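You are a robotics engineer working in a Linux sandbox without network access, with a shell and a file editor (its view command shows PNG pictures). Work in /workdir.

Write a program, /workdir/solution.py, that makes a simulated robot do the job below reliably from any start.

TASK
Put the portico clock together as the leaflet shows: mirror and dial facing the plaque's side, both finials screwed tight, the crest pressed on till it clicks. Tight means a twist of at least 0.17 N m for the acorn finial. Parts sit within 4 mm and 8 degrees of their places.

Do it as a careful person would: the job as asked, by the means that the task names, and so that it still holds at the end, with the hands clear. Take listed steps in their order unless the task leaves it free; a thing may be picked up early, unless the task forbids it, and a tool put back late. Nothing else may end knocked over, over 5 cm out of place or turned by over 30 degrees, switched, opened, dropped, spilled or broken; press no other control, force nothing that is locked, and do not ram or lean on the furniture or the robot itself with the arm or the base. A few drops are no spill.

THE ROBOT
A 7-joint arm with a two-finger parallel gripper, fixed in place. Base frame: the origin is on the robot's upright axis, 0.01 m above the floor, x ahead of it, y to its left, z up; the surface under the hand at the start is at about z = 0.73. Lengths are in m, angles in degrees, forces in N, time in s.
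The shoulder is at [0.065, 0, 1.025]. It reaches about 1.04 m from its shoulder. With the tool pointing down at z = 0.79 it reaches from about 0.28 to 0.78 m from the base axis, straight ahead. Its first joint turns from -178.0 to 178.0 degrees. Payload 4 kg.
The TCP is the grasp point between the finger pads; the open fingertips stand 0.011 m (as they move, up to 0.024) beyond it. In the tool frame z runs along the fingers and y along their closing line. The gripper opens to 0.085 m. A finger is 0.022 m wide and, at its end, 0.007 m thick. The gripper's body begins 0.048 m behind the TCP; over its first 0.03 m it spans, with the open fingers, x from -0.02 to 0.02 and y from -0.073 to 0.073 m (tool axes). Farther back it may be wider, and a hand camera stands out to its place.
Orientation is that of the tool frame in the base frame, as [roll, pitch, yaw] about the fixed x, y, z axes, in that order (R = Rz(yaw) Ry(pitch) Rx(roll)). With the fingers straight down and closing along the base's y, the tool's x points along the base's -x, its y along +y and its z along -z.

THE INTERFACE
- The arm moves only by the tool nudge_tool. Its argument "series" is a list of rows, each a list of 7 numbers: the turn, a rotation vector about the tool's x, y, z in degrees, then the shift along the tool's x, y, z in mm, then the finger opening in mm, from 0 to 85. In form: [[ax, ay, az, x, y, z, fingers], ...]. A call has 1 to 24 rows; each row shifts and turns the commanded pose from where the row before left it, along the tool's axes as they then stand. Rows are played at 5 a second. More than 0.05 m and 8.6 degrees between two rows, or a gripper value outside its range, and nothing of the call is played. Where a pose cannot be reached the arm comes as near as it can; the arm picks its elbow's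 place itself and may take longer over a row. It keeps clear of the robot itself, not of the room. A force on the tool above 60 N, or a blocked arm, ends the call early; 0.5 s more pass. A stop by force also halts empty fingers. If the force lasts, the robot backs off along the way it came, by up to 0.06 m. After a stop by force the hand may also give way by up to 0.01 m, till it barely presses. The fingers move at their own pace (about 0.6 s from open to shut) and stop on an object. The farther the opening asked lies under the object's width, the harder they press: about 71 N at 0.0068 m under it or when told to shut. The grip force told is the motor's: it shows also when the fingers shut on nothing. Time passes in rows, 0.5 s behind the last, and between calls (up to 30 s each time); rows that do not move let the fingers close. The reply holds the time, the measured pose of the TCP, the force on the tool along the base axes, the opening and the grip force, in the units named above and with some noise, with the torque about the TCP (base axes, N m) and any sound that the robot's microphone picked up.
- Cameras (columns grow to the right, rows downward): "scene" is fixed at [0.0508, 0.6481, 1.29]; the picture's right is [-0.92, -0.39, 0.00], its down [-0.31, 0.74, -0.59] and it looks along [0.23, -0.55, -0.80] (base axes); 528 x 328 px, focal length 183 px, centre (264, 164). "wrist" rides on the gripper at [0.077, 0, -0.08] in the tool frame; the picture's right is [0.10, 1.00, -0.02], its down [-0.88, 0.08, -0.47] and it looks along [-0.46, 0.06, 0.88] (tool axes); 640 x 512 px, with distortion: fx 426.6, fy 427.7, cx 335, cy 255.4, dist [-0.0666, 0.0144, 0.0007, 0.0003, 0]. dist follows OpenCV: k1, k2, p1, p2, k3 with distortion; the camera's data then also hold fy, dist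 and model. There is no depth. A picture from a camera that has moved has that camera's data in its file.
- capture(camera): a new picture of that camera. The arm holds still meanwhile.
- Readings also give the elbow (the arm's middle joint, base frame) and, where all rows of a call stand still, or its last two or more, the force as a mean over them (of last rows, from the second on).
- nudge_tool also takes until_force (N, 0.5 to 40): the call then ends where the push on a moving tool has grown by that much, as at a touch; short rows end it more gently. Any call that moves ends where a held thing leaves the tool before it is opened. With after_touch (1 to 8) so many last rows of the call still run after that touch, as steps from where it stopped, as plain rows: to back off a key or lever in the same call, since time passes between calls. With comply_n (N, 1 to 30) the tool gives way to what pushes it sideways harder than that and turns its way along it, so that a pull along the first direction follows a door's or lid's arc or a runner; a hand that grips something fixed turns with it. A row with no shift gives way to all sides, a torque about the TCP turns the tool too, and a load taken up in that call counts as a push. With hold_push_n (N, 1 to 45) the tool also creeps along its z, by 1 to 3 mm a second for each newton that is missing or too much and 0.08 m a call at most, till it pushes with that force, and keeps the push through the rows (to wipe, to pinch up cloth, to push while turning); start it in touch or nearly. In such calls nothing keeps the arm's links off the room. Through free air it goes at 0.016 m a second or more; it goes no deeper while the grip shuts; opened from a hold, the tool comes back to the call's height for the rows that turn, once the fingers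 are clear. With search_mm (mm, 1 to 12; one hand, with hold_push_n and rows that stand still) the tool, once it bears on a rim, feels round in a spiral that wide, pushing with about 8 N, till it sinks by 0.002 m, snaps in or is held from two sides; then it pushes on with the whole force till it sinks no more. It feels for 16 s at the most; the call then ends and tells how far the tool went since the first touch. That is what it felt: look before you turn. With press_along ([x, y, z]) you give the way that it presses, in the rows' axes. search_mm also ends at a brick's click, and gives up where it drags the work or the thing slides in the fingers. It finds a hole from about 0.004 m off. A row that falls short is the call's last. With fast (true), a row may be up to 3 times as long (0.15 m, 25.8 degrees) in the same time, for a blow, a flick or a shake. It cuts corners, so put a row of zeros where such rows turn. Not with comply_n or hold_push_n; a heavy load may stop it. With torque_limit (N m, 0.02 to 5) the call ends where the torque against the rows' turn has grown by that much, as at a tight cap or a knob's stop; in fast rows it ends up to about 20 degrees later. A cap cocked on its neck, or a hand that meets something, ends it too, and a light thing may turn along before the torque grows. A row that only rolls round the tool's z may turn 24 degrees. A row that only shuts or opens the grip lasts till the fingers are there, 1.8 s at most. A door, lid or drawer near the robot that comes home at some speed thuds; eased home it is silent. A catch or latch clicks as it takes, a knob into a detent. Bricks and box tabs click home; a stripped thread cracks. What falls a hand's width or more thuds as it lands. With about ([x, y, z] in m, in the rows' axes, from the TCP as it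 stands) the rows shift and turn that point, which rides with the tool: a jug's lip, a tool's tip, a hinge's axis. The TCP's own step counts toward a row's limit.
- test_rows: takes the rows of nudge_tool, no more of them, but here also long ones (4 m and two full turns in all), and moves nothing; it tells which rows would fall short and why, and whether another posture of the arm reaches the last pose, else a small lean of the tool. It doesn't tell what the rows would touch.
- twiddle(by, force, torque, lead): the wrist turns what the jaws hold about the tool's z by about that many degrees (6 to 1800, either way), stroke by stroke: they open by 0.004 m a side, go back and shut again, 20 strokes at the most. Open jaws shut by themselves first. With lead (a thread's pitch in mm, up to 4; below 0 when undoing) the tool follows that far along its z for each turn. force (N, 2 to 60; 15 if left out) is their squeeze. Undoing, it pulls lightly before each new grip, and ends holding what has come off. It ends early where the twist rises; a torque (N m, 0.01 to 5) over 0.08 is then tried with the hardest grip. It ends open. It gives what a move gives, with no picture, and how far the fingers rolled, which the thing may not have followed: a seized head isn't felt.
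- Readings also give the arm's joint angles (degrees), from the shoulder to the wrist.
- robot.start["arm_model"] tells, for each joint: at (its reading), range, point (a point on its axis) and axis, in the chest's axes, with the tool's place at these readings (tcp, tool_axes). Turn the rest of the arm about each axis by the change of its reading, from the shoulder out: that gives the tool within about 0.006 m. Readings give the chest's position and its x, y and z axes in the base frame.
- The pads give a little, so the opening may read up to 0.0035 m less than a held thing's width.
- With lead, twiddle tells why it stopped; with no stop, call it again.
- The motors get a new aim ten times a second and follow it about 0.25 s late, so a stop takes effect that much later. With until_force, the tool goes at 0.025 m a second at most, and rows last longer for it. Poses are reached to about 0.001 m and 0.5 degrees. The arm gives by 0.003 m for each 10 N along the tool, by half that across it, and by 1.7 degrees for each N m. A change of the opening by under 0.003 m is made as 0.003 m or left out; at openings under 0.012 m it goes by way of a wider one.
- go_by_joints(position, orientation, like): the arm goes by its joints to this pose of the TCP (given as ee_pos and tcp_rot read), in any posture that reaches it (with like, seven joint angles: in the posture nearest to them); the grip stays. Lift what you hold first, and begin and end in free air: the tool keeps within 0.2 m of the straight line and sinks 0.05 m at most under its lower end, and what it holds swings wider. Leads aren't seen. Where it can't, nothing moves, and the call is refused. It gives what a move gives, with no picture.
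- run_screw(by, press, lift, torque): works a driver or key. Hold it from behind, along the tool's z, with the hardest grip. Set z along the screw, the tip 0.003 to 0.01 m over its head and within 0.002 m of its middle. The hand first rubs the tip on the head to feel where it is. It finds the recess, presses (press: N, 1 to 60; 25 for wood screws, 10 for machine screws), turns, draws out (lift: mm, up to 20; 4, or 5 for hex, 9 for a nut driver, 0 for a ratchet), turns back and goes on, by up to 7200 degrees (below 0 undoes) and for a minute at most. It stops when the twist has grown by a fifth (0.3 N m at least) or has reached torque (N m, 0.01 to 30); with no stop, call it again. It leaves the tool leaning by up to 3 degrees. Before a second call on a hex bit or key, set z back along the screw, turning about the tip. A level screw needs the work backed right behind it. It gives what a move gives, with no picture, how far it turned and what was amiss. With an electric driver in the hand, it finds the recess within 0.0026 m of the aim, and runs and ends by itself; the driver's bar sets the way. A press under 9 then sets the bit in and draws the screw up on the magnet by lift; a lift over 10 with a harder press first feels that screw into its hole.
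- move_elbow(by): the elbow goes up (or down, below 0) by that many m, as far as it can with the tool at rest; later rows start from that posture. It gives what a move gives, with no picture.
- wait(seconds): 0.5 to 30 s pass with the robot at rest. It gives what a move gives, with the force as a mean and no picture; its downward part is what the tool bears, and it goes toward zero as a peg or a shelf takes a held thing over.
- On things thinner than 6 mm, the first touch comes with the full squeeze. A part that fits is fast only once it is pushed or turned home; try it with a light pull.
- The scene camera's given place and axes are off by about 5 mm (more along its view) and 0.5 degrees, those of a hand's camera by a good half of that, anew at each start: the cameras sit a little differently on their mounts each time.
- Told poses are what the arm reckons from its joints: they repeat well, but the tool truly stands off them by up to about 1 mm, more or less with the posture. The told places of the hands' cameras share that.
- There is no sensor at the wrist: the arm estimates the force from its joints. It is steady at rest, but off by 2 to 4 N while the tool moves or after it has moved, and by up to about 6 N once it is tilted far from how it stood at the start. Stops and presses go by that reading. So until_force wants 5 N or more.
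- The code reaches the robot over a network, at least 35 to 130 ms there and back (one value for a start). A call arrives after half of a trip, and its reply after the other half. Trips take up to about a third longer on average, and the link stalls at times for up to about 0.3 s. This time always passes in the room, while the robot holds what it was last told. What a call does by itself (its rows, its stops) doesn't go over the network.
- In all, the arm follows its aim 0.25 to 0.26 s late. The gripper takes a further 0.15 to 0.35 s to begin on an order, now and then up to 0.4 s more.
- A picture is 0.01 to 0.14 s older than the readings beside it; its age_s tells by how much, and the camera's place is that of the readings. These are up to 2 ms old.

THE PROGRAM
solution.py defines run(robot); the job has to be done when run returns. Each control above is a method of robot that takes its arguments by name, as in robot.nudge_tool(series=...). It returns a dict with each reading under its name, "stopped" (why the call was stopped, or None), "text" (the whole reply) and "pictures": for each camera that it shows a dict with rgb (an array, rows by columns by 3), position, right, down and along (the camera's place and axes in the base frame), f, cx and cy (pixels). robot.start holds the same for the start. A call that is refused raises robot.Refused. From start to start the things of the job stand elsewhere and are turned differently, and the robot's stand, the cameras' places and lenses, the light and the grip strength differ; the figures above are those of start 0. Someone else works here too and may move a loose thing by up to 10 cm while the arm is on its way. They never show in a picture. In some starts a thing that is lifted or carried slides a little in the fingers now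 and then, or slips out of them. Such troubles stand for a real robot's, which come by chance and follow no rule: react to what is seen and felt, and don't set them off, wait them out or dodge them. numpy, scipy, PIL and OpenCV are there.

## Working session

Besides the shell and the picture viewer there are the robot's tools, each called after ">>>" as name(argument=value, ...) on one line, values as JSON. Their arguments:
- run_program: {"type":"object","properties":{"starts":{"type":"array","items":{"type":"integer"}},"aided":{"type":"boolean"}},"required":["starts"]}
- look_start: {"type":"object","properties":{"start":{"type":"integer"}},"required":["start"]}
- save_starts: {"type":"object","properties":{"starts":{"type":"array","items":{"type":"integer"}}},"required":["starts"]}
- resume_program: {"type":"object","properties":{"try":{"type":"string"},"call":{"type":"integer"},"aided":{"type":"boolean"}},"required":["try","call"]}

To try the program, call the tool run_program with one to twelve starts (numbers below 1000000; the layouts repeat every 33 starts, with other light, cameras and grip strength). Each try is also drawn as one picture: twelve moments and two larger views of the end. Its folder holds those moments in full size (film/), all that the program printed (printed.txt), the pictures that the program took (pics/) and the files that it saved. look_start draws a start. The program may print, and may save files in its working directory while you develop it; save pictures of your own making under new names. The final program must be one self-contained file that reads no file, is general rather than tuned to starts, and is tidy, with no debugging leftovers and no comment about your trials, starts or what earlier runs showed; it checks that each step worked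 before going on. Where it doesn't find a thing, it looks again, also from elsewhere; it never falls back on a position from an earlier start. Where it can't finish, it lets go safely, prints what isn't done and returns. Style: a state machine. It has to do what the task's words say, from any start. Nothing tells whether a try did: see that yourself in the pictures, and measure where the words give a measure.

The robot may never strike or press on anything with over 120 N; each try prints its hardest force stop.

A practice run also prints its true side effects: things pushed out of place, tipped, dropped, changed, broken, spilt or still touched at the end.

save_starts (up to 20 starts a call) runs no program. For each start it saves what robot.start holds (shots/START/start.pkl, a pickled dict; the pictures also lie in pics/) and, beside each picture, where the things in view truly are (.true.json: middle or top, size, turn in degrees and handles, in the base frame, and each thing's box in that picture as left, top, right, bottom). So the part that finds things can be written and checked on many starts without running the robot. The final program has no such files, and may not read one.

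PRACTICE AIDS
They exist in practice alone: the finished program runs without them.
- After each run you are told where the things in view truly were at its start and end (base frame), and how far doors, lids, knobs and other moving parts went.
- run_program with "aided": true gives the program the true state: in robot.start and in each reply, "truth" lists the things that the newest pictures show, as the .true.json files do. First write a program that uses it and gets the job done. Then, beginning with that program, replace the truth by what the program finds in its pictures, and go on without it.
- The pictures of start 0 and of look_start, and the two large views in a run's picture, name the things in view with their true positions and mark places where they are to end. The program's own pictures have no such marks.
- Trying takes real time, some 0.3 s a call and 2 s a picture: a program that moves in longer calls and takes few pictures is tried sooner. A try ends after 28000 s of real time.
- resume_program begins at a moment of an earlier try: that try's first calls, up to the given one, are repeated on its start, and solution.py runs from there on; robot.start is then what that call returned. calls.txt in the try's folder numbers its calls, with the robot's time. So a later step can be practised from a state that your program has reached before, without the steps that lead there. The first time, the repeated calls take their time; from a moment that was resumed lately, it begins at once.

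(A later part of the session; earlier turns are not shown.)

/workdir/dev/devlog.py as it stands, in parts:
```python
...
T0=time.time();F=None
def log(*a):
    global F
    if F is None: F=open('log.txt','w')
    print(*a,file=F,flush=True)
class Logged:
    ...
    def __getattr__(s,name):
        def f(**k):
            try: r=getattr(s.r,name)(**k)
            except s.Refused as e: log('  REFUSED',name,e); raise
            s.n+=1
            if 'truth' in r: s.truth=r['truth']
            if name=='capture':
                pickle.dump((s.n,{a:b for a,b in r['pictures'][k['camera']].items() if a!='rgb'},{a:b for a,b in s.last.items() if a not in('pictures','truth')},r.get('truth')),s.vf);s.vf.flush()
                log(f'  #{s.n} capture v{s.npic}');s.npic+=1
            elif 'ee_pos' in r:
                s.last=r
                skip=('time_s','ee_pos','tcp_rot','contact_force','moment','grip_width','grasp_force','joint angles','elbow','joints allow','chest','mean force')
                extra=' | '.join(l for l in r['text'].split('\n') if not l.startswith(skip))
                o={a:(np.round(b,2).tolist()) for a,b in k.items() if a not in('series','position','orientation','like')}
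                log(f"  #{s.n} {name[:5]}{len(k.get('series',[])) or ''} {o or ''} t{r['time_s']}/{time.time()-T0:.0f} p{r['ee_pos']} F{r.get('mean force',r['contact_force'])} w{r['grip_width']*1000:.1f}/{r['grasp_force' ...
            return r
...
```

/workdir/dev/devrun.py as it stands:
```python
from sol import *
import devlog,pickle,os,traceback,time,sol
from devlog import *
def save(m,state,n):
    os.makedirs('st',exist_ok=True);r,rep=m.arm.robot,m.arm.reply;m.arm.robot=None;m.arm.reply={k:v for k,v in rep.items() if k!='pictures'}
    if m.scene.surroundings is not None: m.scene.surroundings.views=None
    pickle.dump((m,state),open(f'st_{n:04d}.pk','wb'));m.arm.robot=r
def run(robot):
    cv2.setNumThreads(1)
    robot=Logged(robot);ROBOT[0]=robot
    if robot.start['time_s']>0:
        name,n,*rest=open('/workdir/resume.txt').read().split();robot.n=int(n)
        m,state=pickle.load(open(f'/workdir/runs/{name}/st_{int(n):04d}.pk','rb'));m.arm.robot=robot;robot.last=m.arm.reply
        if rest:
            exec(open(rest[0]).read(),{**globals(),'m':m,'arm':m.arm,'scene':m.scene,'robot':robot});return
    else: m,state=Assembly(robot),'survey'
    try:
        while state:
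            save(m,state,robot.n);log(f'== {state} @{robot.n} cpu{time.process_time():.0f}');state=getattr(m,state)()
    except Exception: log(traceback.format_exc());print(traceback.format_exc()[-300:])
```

>>> run_program(starts=[10,12,14,16], aided=true)

```text
start 10: the program ran to its end; ended at 491 s after 252 calls; force stops 0; side effects: none; picture: runs/010_start10/film.png
truly, at the start (base frame, m): clock plinth middle [0.411, 0.36, 0.829], turned 118.0 degrees; round column base middle [0.487, 0.386, 0.757], turned 110.0 degrees; alabaster column middle [0.241, 0.375, 0.788], turned 53.0 degrees; square capital middle [0.139, 0.403, 0.757], turned -11.0 degrees; round column base middle [0.703, 0.043, 0.757], turned -149.0 degrees; alabaster column middle [0.414, 0.148, 0.788], turned -141.0 degrees; square capital middle [0.594, 0.004, 0.757], turned -67.0 degrees; clock bridge middle [0.508, 0.458, 0.763], turned -51.0 degrees; clock mirror middle [0.267, 0.585, 0.816], turned 147.0 degrees; blue urn middle [0.212, 0.458, 0.777], turned 10.0 degrees; clock drum middle [0.514, 0.112, 0.801], turned 115.0 degrees; acorn finial middle [0.238, 0.513, 0.76], turned -10.0 degrees; acorn finial middle [0.452, 0.162, 0.76], turned -95.0 degrees; pine cone crest middle [0.597, 0.109, 0.76], turned 21.0 degrees; mirror holder middle [0.299, 0.564, 0.767], turned -33.0 degrees; bridge rest middle [0.323, 0.234, 0.757], turned -50.0 degrees
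truly, at the end (base frame, m): clock plinth middle [0.41, 0.36, 0.829], turned 117.0 degrees; round column base middle [0.377, 0.425, 0.788], turned 52.0 degrees; alabaster column middle [0.377, 0.424, 0.833], turned -114.0 degrees; square capital middle [0.668, 0.058, 0.757], turned -63.0 degrees; clock bridge middle [0.41, 0.361, 0.896], turned -63.0 degrees; clock mirror middle [0.39, 0.35, 0.831], turned 117.0 degrees; blue urn middle [0.425, 0.368, 0.808], turned 11.0 degrees; clock drum middle [0.514, 0.112, 0.801], turned 115.0 degrees; acorn finial middle [0.238, 0.513, 0.76], turned -10.0 degrees; acorn finial middle [0.45, 0.162, 0.76], turned -140.0 degrees; pine cone crest middle [0.597, 0.109, 0.76], turned 21.0 degrees; mirror holder middle [0.298, 0.563, 0.767], turned -33.0 degrees; bridge rest middle [0.323, 0.234, 0.757], turned -50.0 degrees

start 12: the program ran to its end; ended at 184 s after 81 calls; force stops 0; side effects: none; picture: runs/010_start12/film.png
truly, at the start (base frame, m): clock plinth middle [0.378, 0.367, 0.821], turned -45.0 degrees; round column base middle [0.088, 0.489, 0.744], turned -51.0 degrees; alabaster column middle [-0.028, 0.552, 0.777], turned -2.0 degrees; square capital middle [0.378, 0.198, 0.744], turned -70.0 degrees; round column base middle [0.603, 0.203, 0.744], turned 92.0 degrees; alabaster column middle [0.526, 0.162, 0.777], turned 119.0 degrees; square capital middle [0.316, 0.753, 0.744], turned 157.0 degrees; clock bridge middle [0.239, 0.271, 0.763], turned 138.0 degrees; clock mirror middle [0.127, 0.638, 0.808], turned 140.0 degrees; blue urn middle [0.161, 0.453, 0.765], turned -53.0 degrees; clock drum middle [0.533, 0.444, 0.807], turned -112.0 degrees; acorn finial middle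 [0.419, 0.498, 0.746], turned 134.0 degrees; acorn finial middle [0.603, 0.091, 0.747], turned 24.0 degrees; bridge rest middle [0.235, 0.293, 0.742], turned -27.0 degrees; mirror holder middle [0.159, 0.611, 0.754], turned -40.0 degrees
truly, at the end (base frame, m): clock plinth middle [0.378, 0.367, 0.821], turned -45.0 degrees; round column base middle [0.088, 0.489, 0.744], turned -51.0 degrees; alabaster column middle [-0.028, 0.552, 0.777], turned -2.0 degrees; square capital middle [0.378, 0.198, 0.744], turned -70.0 degrees; round column base middle [0.603, 0.203, 0.744], turned 92.0 degrees; alabaster column middle [0.526, 0.162, 0.777], turned 119.0 degrees; square capital middle [0.316, 0.753, 0.744], turned 157.0 degrees; clock bridge middle [0.239, 0.271, 0.763], turned 138.0 degrees; clock mirror middle [0.127, 0.638, 0.808], turned 140.0 degrees; blue urn middle [0.365, 0.355, 0.799], turned 139.0 degrees; clock drum middle [0.533, 0.444, 0.807], turned -112.0 degrees; acorn finial middle [0.603, 0.091, 0.747], turned 24.0 degrees; mirror holder middle [0.159, 0.611, 0.754], turned -40.0 degrees; old beige book middle [0.228, 0.953, 0.786], turned -61.0 degrees; bridge rest middle [0.235, 0.293, 0.742], turned -27.0 degrees; old teal book middle [0.226, 0.956, 0.753], turned -66.0 degrees

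start 14: the program ran to its end; ended at 548 s after 265 calls; force stops 0; side effects: none; picture: runs/010_start14/film.png
truly, at the start (base frame, m): clock plinth middle [0.395, 0.433, 0.813], turned -52.0 degrees; round column base middle [0.15, 0.39, 0.741], turned -157.0 degrees; alabaster column middle [0.026, 0.483, 0.772], turned -159.0 degrees; square capital middle [0.304, 0.554, 0.741], turned 131.0 degrees; round column base middle [0.542, 0.121, 0.741], turned 178.0 degrees; alabaster column middle [0.49, 0.502, 0.772], turned -10.0 degrees; square capital middle [0.614, 0.262, 0.741], turned -113.0 degrees; clock bridge middle [0.363, 0.281, 0.758], turned 122.0 degrees; clock mirror middle [0.158, 0.683, 0.801], turned 166.0 degrees; blue urn middle [0.193, 0.435, 0.76], turned -105.0 degrees; clock drum middle [0.696, 0.209, 0.785], turned -61.0 degrees; acorn finial middle [0.156, 0.538, 0.743], turned -140.0 degrees; acorn finial middle [0.448, 0.588, 0.743], turned -12.0 degrees; pine cone crest middle [0.382, 0.635, 0.743], turned -70.0 degrees
truly, at the end (base frame, m): clock plinth middle [0.395, 0.433, 0.813], turned -52.0 degrees; round column base middle [0.349, 0.49, 0.772], turned -79.0 degrees; clock bridge middle [0.394, 0.433, 0.882], turned 128.0 degrees; clock mirror middle [0.411, 0.445, 0.816], turned -52.0 degrees; acorn finial middle [0.156, 0.538, 0.743], turned -140.0 degrees; acorn finial middle [0.448, 0.588, 0.743], turned -12.0 degrees; pine cone crest middle [0.382, 0.635, 0.743], turned -70.0 degrees; leaflet middle [0.566, 0.706, 0.864], turned -39.0 degrees; movement holder middle [0.66, 0.403, 0.747], turned -46.0 degrees; mirror holder middle [0.196, 0.672, 0.75], turned -15.0 degrees; bridge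 rest middle [0.297, 0.331, 0.74], turned -46.0 degrees

start 16: the program did not end by itself; ended at 32608 s after 20606 calls; force stops 0; side effects: none; picture: runs/010_start16/film.png
truly, at the start (base frame, m): clock plinth middle [0.508, 0.311, 0.827], turned -63.0 degrees; round column base middle [0.571, 0.474, 0.755], turned -46.0 degrees; alabaster column middle [0.265, 0.42, 0.786], turned 14.0 degrees; square capital middle [0.182, 0.508, 0.755], turned -43.0 degrees; round column base middle [0.631, -0.004, 0.755], turned 159.0 degrees; alabaster column middle [0.451, 0.191, 0.786], turned 171.0 degrees; square capital middle [0.731, 0.005, 0.755], turned -20.0 degrees; clock bridge middle [0.358, 0.329, 0.775], turned 96.0 degrees; clock mirror middle [0.293, 0.554, 0.814], turned 150.0 degrees; blue urn middle [0.49, 0.579, 0.775], turned -43.0 degrees; clock drum middle [0.585, 0.186, 0.799], turned -137.0 degrees; acorn finial middle [0.574, 0.397, 0.757], turned 69.0 degrees; acorn finial middle [0.702, 0.378, 0.758], turned -120.0 degrees; pine cone crest middle [0.724, -0.027, 0.757], turned -92.0 degrees; mirror holder middle [0.345, 0.534, 0.765], turned -40.0 degrees; bridge rest middle [0.362, 0.311, 0.754], turned -54.0 degrees
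truly, at the end (base frame, m): clock plinth middle [0.508, 0.311, 0.827], turned -63.0 degrees; round column base middle [0.475, 0.376, 0.786], turned 133.0 degrees; alabaster column middle [0.265, 0.42, 0.786], turned 14.0 degrees; square capital middle [0.182, 0.508, 0.755], turned -43.0 degrees; round column base middle [0.589, 0.0, 0.755], turned -10.0 degrees; alabaster column middle [0.451, 0.191, 0.786], turned 171.0 degrees; square capital middle [0.731, 0.005, 0.755], turned -20.0 degrees; clock bridge middle [0.358, 0.329, 0.775], turned 96.0 degrees; clock mirror middle [0.524, 0.319, 0.83], turned -63.0 degrees; blue urn middle [0.493, 0.304, 0.806], turned 153.0 degrees; clock drum middle [0.585, 0.186, 0.799], turned -137.0 degrees; acorn finial middle [0.574, 0.397, 0.757], turned 69.0 degrees; acorn finial middle [0.702, 0.378, 0.758], turned -120.0 degrees; pine cone crest middle [0.724, -0.027, 0.757], turned -92.0 degrees; movement holder middle [0.76, 0.156, 0.762], turned -77.0 degrees; bridge rest middle [0.362, 0.311, 0.754], turned -54.0 degrees
```

```bash
cd /workdir; du -sh runs/010_start16; df -h . | tail -1; grep -v "capture\|  #" runs/010_start16/log.txt | head -90 | cut -c1-200; echo; grep -v "capture\|  #" runs/010_start12/log.txt | tail -22 | cut -c1-200
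```

```text
15G	runs/010_start16
/dev/vda        252G   17G   65G  20% /
== survey @0 cpu0
== choose @54 cpu42
   truth urn [0.0, 0.5, -1.2] tilt 0.0 0 yaw -5.1 -43.0 
PLAN urn True [0.8 5.  5.  0.2 0. ]
== pick @61 cpu43
standoff [-0.4,0.1,0.0,0.0,0.0,0.0] 0.73
load 0.3 planar [0.3,0.4,0.0,0.0,0.0,0.0] 0.73 free [-0.5,-0.0,0.8,-0.0,0.5,-0.0] 0.73
   truth urn [0.2, -0.1, -1.1] tilt 0.2 0 yaw -3.7 -43.0 
== carry @68 cpu43
slip [0.1,-0.0,-0.1,-0.0,0.1,-0.0] 0.75
   truth urn [-0.4, 0.4, -0.9] tilt 0.2 0 yaw -168.3 153.0 
clock 0.51 [0.3,-0.0,-0.0,0.0,0.0,0.2]
   truth plinth [-0.1, 0.3, -0.3] tilt 0.0 0 yaw -63.1 -63.0 
== insert @72 cpu44
err [-0.6,-0.6,0.1,-0.0,-0.1,0.2]
seated at -0.0
== release @75 cpu44
clock 0.54 [0.1,-0.1,-0.0,0.0,0.0,-0.0]
   truth urn [-0.4, -0.5, -0.3] tilt 0.0 0 yaw -168.1 153.0 
== choose @78 cpu44
   truth mirror [0.4, 1.0, -0.1] tilt 0.0 0 yaw 150.2 150.0 
PLAN mirror True [0. 0. 0. 0. 0.]
== pick @83 cpu46
standoff [-0.3,-0.4,-0.0,0.0,0.0,0.0] 0.61
load 0.1 planar [2.0,0.4,0.0,0.0,0.0,0.0] 0.62 free [-0.4,-0.0,-0.3,-0.0,1.0,-0.0] 0.61
   truth mirror [1.3, -1.1, 0.1] tilt 0.1 0 yaw 150.5 150.0 
== carry @91 cpu46
slip [-0.7,0.2,-2.4,0.0,-1.3,-0.0] 0.57
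   truth mirror [-0.5, 2.5, 0.0] tilt 0.1 0 yaw -63.3 -63.0 
clock 0.65 [-0.5,0.5,-0.0,0.0,0.0,0.0]
   truth plinth [0.1, 0.9, -0.3] tilt 0.0 0 yaw -63.1 -63.0 
== insert @96 cpu46
err [-0.0,-0.3,0.2,-0.0,-0.1,0.2]
BLOCKED at -1.2
found at [1.2,0.2,13.2,0.3,-0.1,0.2]
seated at 0.9
== release @101 cpu47
clock 0.54 [-0.1,-0.1,0.0,0.0,0.0,-0.2]
   truth mirror [2.0, 2.0, -1.4] tilt 0.0 3 yaw -63.3 -63.0 
== choose @104 cpu47
   truth base [0.3, -0.4, -0.1] tilt 0.0 0 yaw 177.1 -46.0 
PLAN base True [ 4.9 40.  40.   0.4  1.8]
== pick @110 cpu50
standoff [0.2,-0.3,-0.0,0.0,0.0,0.0] 0.8
load 1.1 planar [1.0,0.5,-0.9,0.0,0.0,0.0] 0.65 free [-1.1,-0.1,1.5,0.0,-0.5,-0.0] 0.68
   truth base [0.2, -0.8, 0.2] tilt 0.0 0 yaw 177.1 -46.0 
== carry @119 cpu50
slip [-0.6,-0.0,0.9,0.0,-0.2,-0.0] 0.65
   truth base [0.9, 0.5, -0.0] tilt 0.2 0 yaw -3.5 133.0 
clock 0.51 [0.2,0.0,0.0,0.0,0.0,0.4]
   truth plinth [0.0, 0.7, -0.3] tilt 0.0 0 yaw -62.9 -63.0 
== insert @123 cpu50
err [-0.2,0.3,-0.7,0.1,-0.1,-0.0]
seated at 0.8
== release @128 cpu50
clock 0.57 [1.3,-0.6,0.0,0.0,0.0,-0.4]
   truth base [0.5, -0.7, -1.4] tilt 0.0 0 yaw -3.3 133.0 
== choose @131 cpu51
   truth base [0.1, 0.1, -0.1] tilt 0.0 0 yaw -7.4 159.0 
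PLAN base False [0.7 0.  0.  0.  0. ]
== pick @136 cpu54
standoff [0.1,0.1,0.0,0.0,0.0,0.0] 0.64
load 0.2 planar [0.1,0.4,-0.0,0.0,0.0,0.0] 0.72 free [-0.3,-0.0,0.2,0.0,-0.9,-0.0] 0.73
   truth base [-0.0, -0.5, -0.2] tilt 0.2 0 yaw -7.6 159.0 
== carry @142 cpu54
slip [-0.1,-0.0,0.1,0.0,-0.1,-0.0] 0.75
   truth base [-0.1, 0.0, -0.5] tilt 0.3 0 yaw 0.0 166.0 
== set_down @144 cpu54
seated at -0.2
== release @146 cpu54
== choose @149 cpu54
   truth base [-0.1, 0.6, -0.1] tilt 0.0 0 yaw -0.3 166.0 
PLAN base False [0.7 0.  0.  0.  0. ]
== pick @153 cpu57
standoff [0.3,-0.0,0.0,0.0,0.0,0.0] 0.61
load 1.0 planar [-0.1,0.5,0.0,0.0,0.0,0.0] 0.73 free [-0.5,-0.0,0.5,0.0,-1.0,-0.0] 0.74
   truth base [-0.0, -0.7, 0.1] tilt 0.2 0 yaw 0.3 166.0 
== carry @159 cpu57
slip [-0.1,-0.0,0.1,0.0,-0.1,-0.0] 0.73
   truth base [0.1, -0.6, 0.8] tilt 0.2 0 yaw 0.3 166.0 
== set_down @161 cpu57
seated at 0.2
== release @163 cpu57
== choose @166 cpu57
   truth base [0.6, 0.1, -0.1] tilt 0.0 0 yaw 4.9 166.0 
PLAN base False [0.7 0.  0.  0.  0. ]
== pick @170 cpu60
standoff [0.1,-0.0,-0.0,0.0,0.0,0.0] 0.63
load 0.0 planar [0.1,0.5,0.0,0.0,0.0,0.0] 0.73 free [-0.5,-0.0,0.5,0.0,-0.9,-0.0] 0.75
   truth base [-0.5, -0.3, 0.1] tilt 0.2 0 yaw 3.7 167.0 

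== survey @0 cpu0
== choose @51 cpu44
   truth urn [-0.3, 0.2, -1.3] tilt 0.0 0 yaw -147.2 -53.0 
PLAN urn True [0.5 0.  0.  0.  0. ]
== pick @56 cpu45
standoff [0.2,0.2,0.0,0.0,0.0,0.0] 0.69
load 0.6 planar [-0.2,-0.0,-0.0,0.0,0.0,0.0] 0.63 free [-0.0,0.0,0.1,0.0,0.2,-0.0] 0.63
   truth urn [0.3, 0.4, -1.2] tilt 0.1 1 yaw -147.6 -53.0 
== carry @64 cpu45
slip [-0.4,0.2,0.9,0.0,0.5,0.0] 0.67
   truth urn [0.3, 0.5, -1.3] tilt 0.1 1 yaw 44.7 139.0 
clock 0.58 [0.3,-0.2,0.0,0.0,0.0,0.1]
   truth plinth [0.7, 0.3, -0.6] tilt 0.0 0 yaw -45.3 -45.0 
== insert @69 cpu46
err [-0.3,0.7,0.0,0.1,0.0,0.1]
seated at -0.4
== release @72 cpu46
clock 0.59 [-0.1,-0.0,0.0,0.0,0.0,0.1]
   truth urn [0.6, -0.7, -1.1] tilt 0.0 0 yaw 44.8 139.0 
== choose @75 cpu46
   truth mirror [49.8, 42.0, -69.7] tilt 90.0 0 yaw 50.3 140.0 
PLAN mirror False None
```

```bash
cd /workdir && python - <<'EOF'
import re
s=open('dev/devlog.py').read()
s=s.replace("        def f(**k):\n","        def f(**k):\n            if s.n>1100 or time.time()-T0>2700: log('GUARD');raise RuntimeError('dev guard: too long')\n")
open('dev/devlog.py','w').write(s)
s=open('dev/devrun.py').read()
s=s.replace("        while state:\n","        for _ in range(400):\n            if not state or time.time()-T0>2700: break\n")
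s=s.replace("    cv2.setNumThreads(1)\n","    cv2.setNumThreads(1)\n    try:\n        import signal\n        def alarm(*a): raise RuntimeError('dev alarm')\n        signal.signal(signal.SIGALRM,alarm);signal.alarm(3000)\n    except Exception as e: log('no alarm',e)\n")
s=s.replace("os.makedirs('st',exist_ok=True);","")
open('dev/devrun.py','w').write(s)
EOF
cd runs/010_start16 && ls | head -5; ls st_*.pk | awk -F'[_.]' '$2+0>140' | xargs rm; head -400 log.txt > l && mv l log.txt; (cd pics; ls | awk -F_ '$1+0>70' | xargs rm; ls | tail -3); du -sh .; cd /workdir
grep -v "capture\|  #\|^==" runs/010_start10/log.txt | tail -n +14 | cut -c1-170
```

```text
calls.txt
film
film.png
log.txt
pics
064_wrist.png
069_wrist.json
069_wrist.png
76M	.
   truth mirror [-0.5, -0.1, 0.6] tilt 0.0 0 yaw 146.9 147.0 
PLAN mirror True [0. 0. 0. 0. 0.]
standoff [-0.1,1.5,0.0,0.0,0.0,0.0] 0.78
load -2.3 planar [0.9,-0.2,-0.0,0.0,0.0,0.0] 0.64 free [2.2,-0.2,-1.8,-0.0,0.9,-0.0] 0.63
   truth mirror [0.0, 0.1, 0.5] tilt 0.1 0 yaw 146.8 147.0 
slip [1.3,-0.1,-0.9,-0.0,0.7,0.0] 0.66
   truth mirror [-0.3, 0.4, -0.4] tilt 0.2 0 yaw 118.1 118.0 
clock 0.7 [-0.6,-0.4,0.0,0.0,0.0,0.0]
   truth plinth [-0.2, 0.6, 0.2] tilt 0.0 0 yaw 117.9 118.0 
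err [0.1,1.3,-0.6,-0.2,-0.0,-0.2]
seated at 0.4
clock 0.5 [-0.4,0.8,0.0,0.0,0.0,0.3]
   truth mirror [1.5, 0.4, -0.9] tilt 0.0 3 yaw 118.2 118.0 
   truth base [-0.6, 0.5, 0.9] tilt 0.0 0 yaw -33.0 110.0 
PLAN base True [ 6.9 30.  30.   2.   2.4]
standoff [-0.8,0.4,0.0,0.0,0.0,0.0] 0.8
load -1.3 planar [0.4,-0.2,-0.3,0.0,0.0,0.0] 0.66 free [-0.8,0.0,0.8,-0.0,-0.6,-0.0] 0.67
   truth base [0.0, 0.4, 0.6] tilt 0.2 0 yaw -32.7 109.0 
slip [-0.2,0.0,0.3,0.0,-0.1,-0.0] 0.68
   truth base [-0.3, 0.6, 0.5] tilt 0.1 0 yaw -46.9 95.0 
clock 0.56 [1.5,-0.7,0.0,0.0,0.0,-0.3]
   truth plinth [-0.9, 1.5, 0.2] tilt 0.0 0 yaw 117.9 118.0 
err [-0.5,1.2,0.5,-0.0,0.0,-0.2]
seated at 3.4
clock 0.55 [-0.1,1.0,0.0,0.0,0.0,-0.5]
   truth base [-1.5, 1.8, -0.6] tilt 0.0 0 yaw -47.6 93.0 
   truth base [-0.1, 0.3, 0.9] tilt 0.0 0 yaw -177.0 -149.0 
PLAN base True [ 5.2 35.  35.   0.3  2.3]
standoff [0.3,0.3,0.0,0.0,0.0,0.0] 0.8
load -2.1 planar [-0.0,-0.0,0.0,0.0,0.0,0.0] 0.67 free [-0.5,-0.0,0.5,0.0,-0.5,0.0] 0.67
   truth base [0.1, 0.9, -0.4] tilt 0.2 1 yaw -177.2 -151.0 
slip [0.1,0.1,0.0,0.0,0.2,0.0] 0.73
   truth base [-0.9, -0.4, -0.3] tilt 0.4 0 yaw 27.0 53.0 
clock 0.54 [-1.0,0.6,0.0,0.0,0.0,0.0]
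   truth plinth [-0.8, -0.3, 0.2] tilt 0.0 0 yaw 117.4 117.0 
err [2.1,1.0,1.2,0.2,-0.1,0.3]
seated at 0.5
clock 0.59 [-1.0,-0.5,0.0,0.0,0.0,-0.2]
   truth base [-0.0, -1.7, -0.6] tilt 0.0 0 yaw 27.3 52.0 
   truth column [-0.7, 0.1, 0.3] tilt 0.0 0 yaw -12.9 53.0 
PLAN column True [0.6 0.  0.  0.  0.4]
standoff [-0.1,-0.0,0.0,0.0,0.0,0.0] 0.83
load 0.5 planar [0.2,-0.1,-0.0,0.0,0.0,0.0] 0.7 free [-0.5,-0.0,0.6,-0.0,0.5,0.0] 0.72
   truth column [0.1, 0.7, -0.1] tilt 0.1 0 yaw -12.8 53.0 
slip [-0.0,-0.0,0.1,-0.0,0.0,0.0] 0.74
   truth column [-0.1, 0.7, 0.6] tilt 0.2 0 yaw -92.7 -26.0 
clock 0.63 [1.7,-0.0,0.0,0.0,0.0,-0.0]
   truth plinth [-0.7, 0.6, 0.2] tilt 0.0 0 yaw 117.2 117.0 
err [-0.5,-0.4,-1.0,-0.2,0.0,-0.3]
seated at 0.9
clock 0.62 [-0.1,-0.1,0.0,0.0,0.0,-0.1]
   truth column [0.4, 0.4, 0.0] tilt 0.0 0 yaw -92.9 -26.0 
   truth column [-1.1, 0.6, 0.3] tilt 0.0 0 yaw -16.9 -141.0 
PLAN column True [0.6 0.  0.  0.  0.4]
standoff [0.2,0.2,0.0,0.0,0.0,0.0] 0.86
load 1.3 planar [0.2,0.2,-0.0,0.0,0.0,0.0] 0.5 free [1.6,0.2,-2.1,0.0,-1.1,-0.0] 0.57
   truth column [-0.1, 0.8, -0.0] tilt 0.1 1 yaw -17.0 -141.0 
slip [0.3,-0.0,-0.4,0.0,-0.0,-0.0] 0.59
   truth column [-0.8, 0.1, -0.1] tilt 0.1 1 yaw 11.9 -112.0 
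clock 0.63 [0.3,0.4,0.0,0.0,0.0,-0.0]
   truth plinth [-1.0, 0.7, 0.2] tilt 0.0 0 yaw 117.1 117.0 
err [0.2,-0.3,-0.6,0.1,0.1,0.2]
seated at 0.5
clock 0.6 [-0.2,0.1,0.0,0.0,0.0,-0.0]
   truth column [-0.9, 0.7, 0.0] tilt 0.0 0 yaw 12.1 -113.0 
   truth capital [-0.7, -0.0, 0.9] tilt 0.0 0 yaw -10.7 -11.0 
PLAN capital True [0.7 0.  0.  0.  0.5]
standoff [-0.3,-0.6,0.0,0.0,0.0,0.0] 0.98
load 1.2 planar [0.1,-0.4,0.0,0.0,0.0,0.0] 0.83 free [-0.6,0.0,0.7,-0.0,-0.6,-0.0] 0.89
   truth capital [-0.6, 0.2, 0.6] tilt 0.0 0 yaw -10.8 -11.0 
slip [-0.5,0.1,0.5,-0.0,-0.4,-0.0] 0.73
   truth capital [0.1, 0.9, 0.7] tilt 0.2 0 yaw -152.9 -153.0 
clock 0.52 [-0.0,-0.3,0.0,0.0,0.0,0.2]
   truth plinth [-0.7, 0.5, 0.2] tilt 0.0 0 yaw 117.3 117.0 
err [-1.1,-0.1,0.0,-0.2,-0.1,0.2]
seated at 0.7
clock 0.54 [0.0,0.8,0.0,0.0,0.0,-0.3]
   truth capital [-0.6, 0.8, -0.4] tilt 0.0 0 yaw -153.0 -153.0 
   truth capital [-0.6, 1.4, 0.9] tilt 0.0 0 yaw -66.9 -67.0 
PLAN capital True [0.7 0.  0.  0.  0.5]
standoff [0.5,-0.5,0.0,0.0,0.0,0.0] 0.95
load 0.7 planar [-0.0,1.8,0.0,0.0,0.0,0.0] 0.08 free [-1.5,0.1,-2.1,-0.0,-10.9,0.0] 0.13
   truth capital [-74.9, -53.9, 0.9] tilt 0.1 0 yaw -67.0 -63.0 
slip [-0.8,-0.0,-2.8,-0.0,-23.2,0.0] 0.24
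   truth capital [-66.9, 128.4, 49.4] tilt 0.2 0 yaw 27.2 -153.0 
clock 0.51 [0.0,-0.0,0.0,0.0,0.0,-0.1]
   truth plinth [-1.4, 0.2, 0.2] tilt 0.0 0 yaw 116.9 117.0 
err [-1.5,0.7,-0.7,0.1,0.2,-0.2]
seated at -4.7
clock 0.5 [-0.0,0.2,0.0,0.0,0.0,0.0]
   truth capital [-66.3, 129.5, -0.4] tilt 0.0 0 yaw 27.0 -153.0 
   truth bridge [-0.5, 0.4, 0.2] tilt 0.0 0 yaw -50.7 -51.0 
PLAN bridge True [0.1 0.  0.  0.  0. ]
standoff [-0.4,-0.1,0.0,0.0,0.0,0.0] 0.69
load 0.3 planar [-0.1,-0.2,-0.0,0.0,0.0,0.0] 0.71 free [0.0,-0.0,-0.1,-0.0,0.2,0.0] 0.74
   truth bridge [-0.3, 0.1, -0.0] tilt 0.1 0 yaw -50.6 -51.0 
slip [-0.0,0.0,0.1,0.0,-0.0,-0.0] 0.8
   truth bridge [-0.5, 0.8, -0.0] tilt 0.2 0 yaw -63.0 -63.0 
clock 0.0 [0.0,0.0,0.0,0.0,0.0,0.0]
   truth plinth [-1.5, 0.1, 0.2] tilt 0.0 0 yaw 117.0 117.0 
err [-0.6,-0.7,-0.7,0.0,0.2,-0.1]
seated at -0.3
clock 0.46 [0.6,-0.5,0.0,0.0,0.0,0.1]
   truth bridge [-1.3, -0.1, 3.1] tilt 0.0 9 yaw -63.0 -63.0 
   truth finial [-2.2, -0.8, 0.4] tilt 102.0 102 yaw 80.2 -10.0 
PLAN finial False None
```

View /workdir/runs/010_start10/film.png

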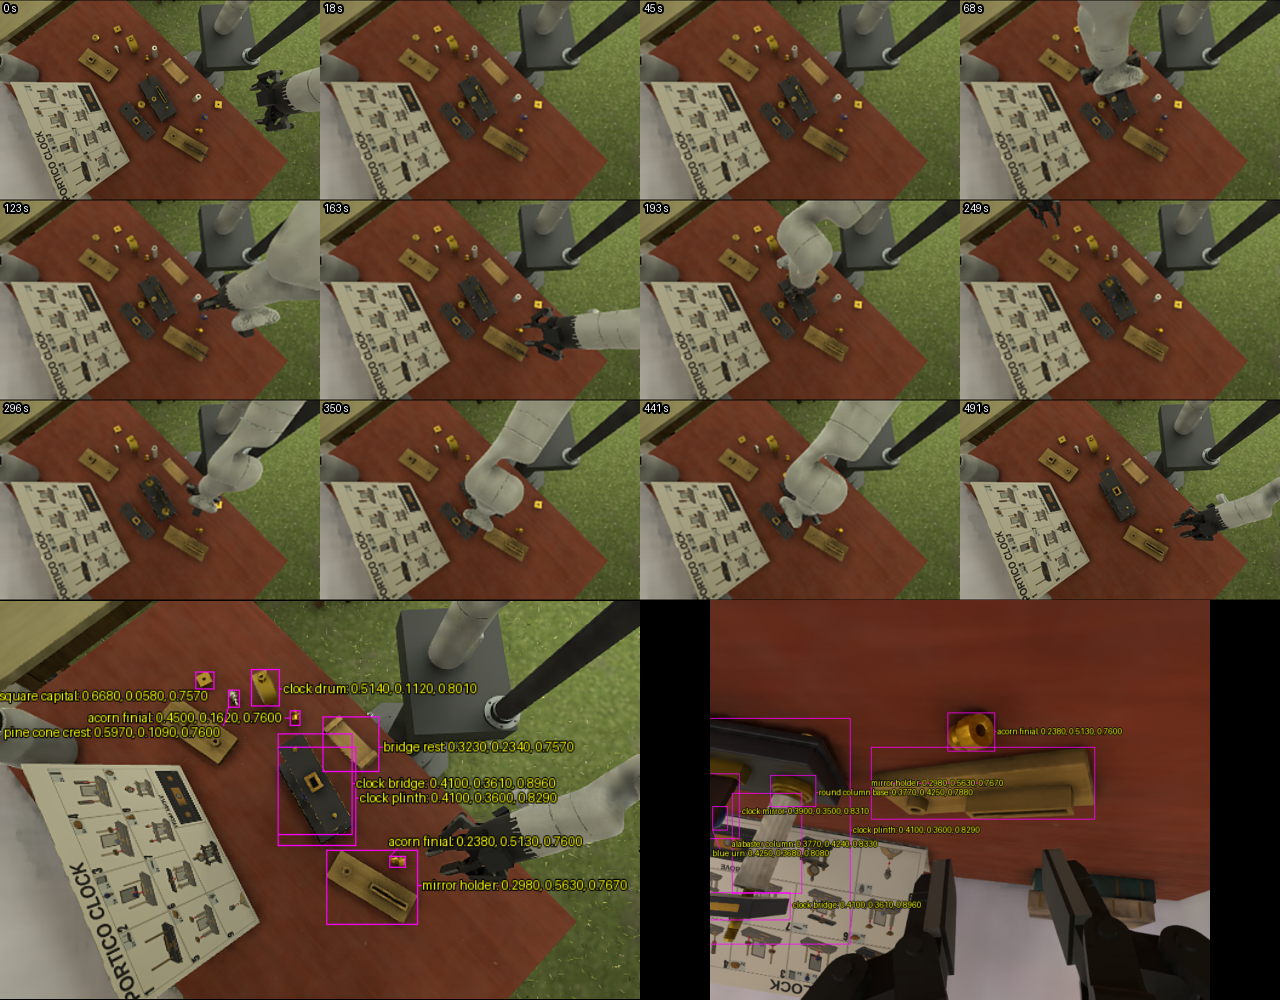

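```bash
cd /workdir && grep "PLAN\|BLOCK\|seated\|slip\|found\|err\|Trace\|Trouble" runs/010_start14/log.txt | cut -c1-100 | paste -sd' ' | fold -w 2000; grep -B1 -A6 "BLOCKED" runs/010_start16/log.txt | cut -c1-420; ls runs/010_start14/st_* | tail -3; grep "  #" runs/010_start14/log.txt | tail -1;  grep "  #2[0-2]" runs/010_start14/log.txt | tail -22 | cut -c1-260
```

```text
PLAN urn True [0.5 0.  0.  0.  0. ] slip [0.4,-0.0,0.5,0.0,-0.3,0.0] 0.6 err [-1.0,0.7,-0.2,0.0,-0.1,0.1] seated at 0.0 PLAN mirror True [0.3 0.  0.  0.3 0. ] slip [-2.3,-0.0,2.1,0.0,-1.1,-0.0] 0.6 err [0.2,-0.8,-2.0,0.1,0.1,-0.1] BLOCKED at 4.9 found at [3.0,-1.8,9.5,-1.3,1.1,0.1] seated at 4.9 PLAN base True [ 4.6 40.  40.   0.1  1.8] slip [-0.2,-0.0,0.3,-0.0,0.1,-0.0] 0.68 err [0.1,-0.3,0.6,0.1,0.3,0.2] seated at 1.0 PLAN base True [ 4.8 40.  40.   0.2  1.9] slip [-0.6,-0.1,0.8,0.0,-0.1,0.0] 0.65 err [-0.6,-0.4,-0.0,-0.1,0.2,-0.0] seated at 1.1 PLAN column True [0.6 0.  0.  0.  0.4] slip [0.0,0.0,-0.0,-0.0,0.1,0.0] 0.79 err [-0.2,0.2,0.2,0.1,-0.1,0.1] seated at 0.8 PLAN column True [0.6 0.  0.  0.  0.4] slip [0.1,0.0,-0.1,0.0,-0.1,0.0] 0.79 err [-0.2,-0.1,0.0,-0.1,0.0,0.1] seated at 0.7 PLAN capital True [0.7 0.  0.  0.  0.5] slip [-1.4,0.6,1.2,0.0,-9.3,0.0] 0.13 err [-0.1,0.2,-0.4,-0.0,0.0,-0.1] seated at -5.0 PLAN capital True [0.7 0.  0.  0.  0.5] slip [-0.1,-0.0,0.1,-0.0,0.3,0.0] 0.74 err [0.5,-0.5,0.1,0.1,0.1,0.0] seated at 1.0 PLAN bridge True [0.3 7.  0.  0.1 0. ] slip [-0.4,0.0,0.4,0.0,-0.8,-0.0] 0.65 err [-0.1,-1.4,0.6,-0.1,-0.1,0.1] BLOCKED at 0.7 found at [2.3,0.7,22.7,-1.0,-2.3,-0.2] seated at -0.5 PLAN finial False None
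  #98 nudge10 {'until_force': 6} t233.9/237 p[0.5263,0.32,0.8939] F[-1.0,2.9,0.7] w5.8/71 q[33,42,-3,73,2,65,81] stopped in row 8: the force on the tool changed by as much as was asked; the commanded pose now lies on the row's line,as far along as the tool got
BLOCKED at -1.2
  #99 capture v34
  #100 nudge2 {'hold_push_n': 8,'search_mm': 4,'press_along': [-0.0,0.0,1.0]} t236.9/242 p[0.5262,0.3205,0.8819] F[-1.9,2.41,5.02] w5.8/71 q[33,43,-3,74,2,64,81] the tool went since the first touch: [-0.0002,0.0002,-0.0119] | stopped in row 2: it sank and bears again,or is held from two sides; the commanded pose is now the measured one
found at [1.2,0.2,13.2,0.3,-0.1,0.2]
  #101 nudge6 {'until_force': 6} t238.6/244 p[0.5263,0.3205,0.8819] F[0.0,2.3,0.9] w5.8/70 q[33,43,-3,74,2,64,81] stopped in row 5: the force on the tool changed by as much as was asked; the commanded pose now lies on the row's line,as far along as the tool got
seated at 0.9
== release @101 cpu47
runs/010_start14/st_0250.pk
runs/010_start14/st_0255.pk
runs/010_start14/st_0258.pk
  #265 capture v80
  #208 nudge3  t450.6/456 p[0.3479,0.4908,0.9227] F[1.41,-0.61,1.38] w24.8/0 q[72,42,25,70,-18,71,-9] 
  #209 nudge10 {'until_force': 6} t453.2/457 p[0.348,0.4908,0.914] F[0.9,-0.5,1.2] w24.8/0 q[72,42,25,71,-18,70,-9] 
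  #210 nudge6 {'until_force': 10} t455.1/458 p[0.3486,0.4903,0.8848] F[0.6,-0.1,0.1] w24.8/0 q[72,44,24,74,-18,66,-8] 
  #211 nudge9 {'until_force': 6} t457.5/459 p[0.3487,0.4906,0.8765] F[0.6,0.8,0.5] w24.8/0 q[72,45,24,74,-18,65,-8] 
  #212 nudge2  t458.9/460 p[0.3487,0.4907,0.8765] F[0.66,0.82,0.52] w45.6/0 q[72,45,24,74,-18,65,-8] 
  #213 nudge4  t460.3/461 p[0.3485,0.4904,0.9266] F[-0.5,-0.2,-1.9] w46.1/0 q[72,42,24,70,-17,72,-10] 
  #214 capture v65
  #215 nudge4  t462.3/462 p[0.2523,0.5053,0.9665] F[1.6,0.0,0.3] w46.1/0 q[96,25,38,98,-24,43,-13] 
  #216 go_by  t464.8/464 p[0.2511,0.5067,0.9656] F[-0.3,-0.6,-1.2] w46.1/0 q[70,23,0,97,2,41,-36] 
  #217 nudge3  t466.1/464 p[0.2515,0.5061,0.8535] F[0.5,-0.4,0.6] w46.1/0 q[70,33,0,106,3,22,-36] 
  #218 capture v66
  #219 nudge16  t470.2/467 p[0.2221,0.5654,0.845] F[2.8,-0.9,-2.8] w46.1/0 q[91,66,3,46,30,92,1] 
  #220 capture v67
  #221 nudge11  t474.3/471 p[0.3036,0.5536,0.8085] F[-0.3,0.5,-0.3] w46.1/0 q[56,55,-22,68,20,61,52] 
  #222 capture v68
  #223 nudge11 {'until_force': 10} t477.2/473 p[0.3025,0.5538,0.7581] F[1.0,-1.3,1.2] w45.6/0 q[56,59,-20,69,21,56,51] 
  #224 nudge2  t479.2/474 p[0.3025,0.5539,0.7585] F[1.0,-1.33,1.33] w32.0/27 q[56,59,-20,69,21,56,51] 
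  #225 capture v69
  #226 nudge4  t480.8/476 p[0.3031,0.5541,0.7889] F[0.7,-1.1,-3.0] w32.0/26 q[56,56,-21,68,20,59,52] 
  #227 nudge24  t486.3/482 p[0.4274,0.4015,0.9729] F[1.1,0.2,-0.5] w32.0/26 q[44,35,-7,71,4,74,0] 
  #228 nudge3  t487.5/483 p[0.44,0.3753,0.9716] F[-0.9,1.1,-1.2] w32.0/26 q[42,34,-4,74,2,73,-8] 
  #229 nudge1  t488.4/484 p[0.4405,0.3751,0.9328] F[1.0,-0.3,-1.6] w32.0/26 q[42,36,-4,78,2,66,-8] 
```

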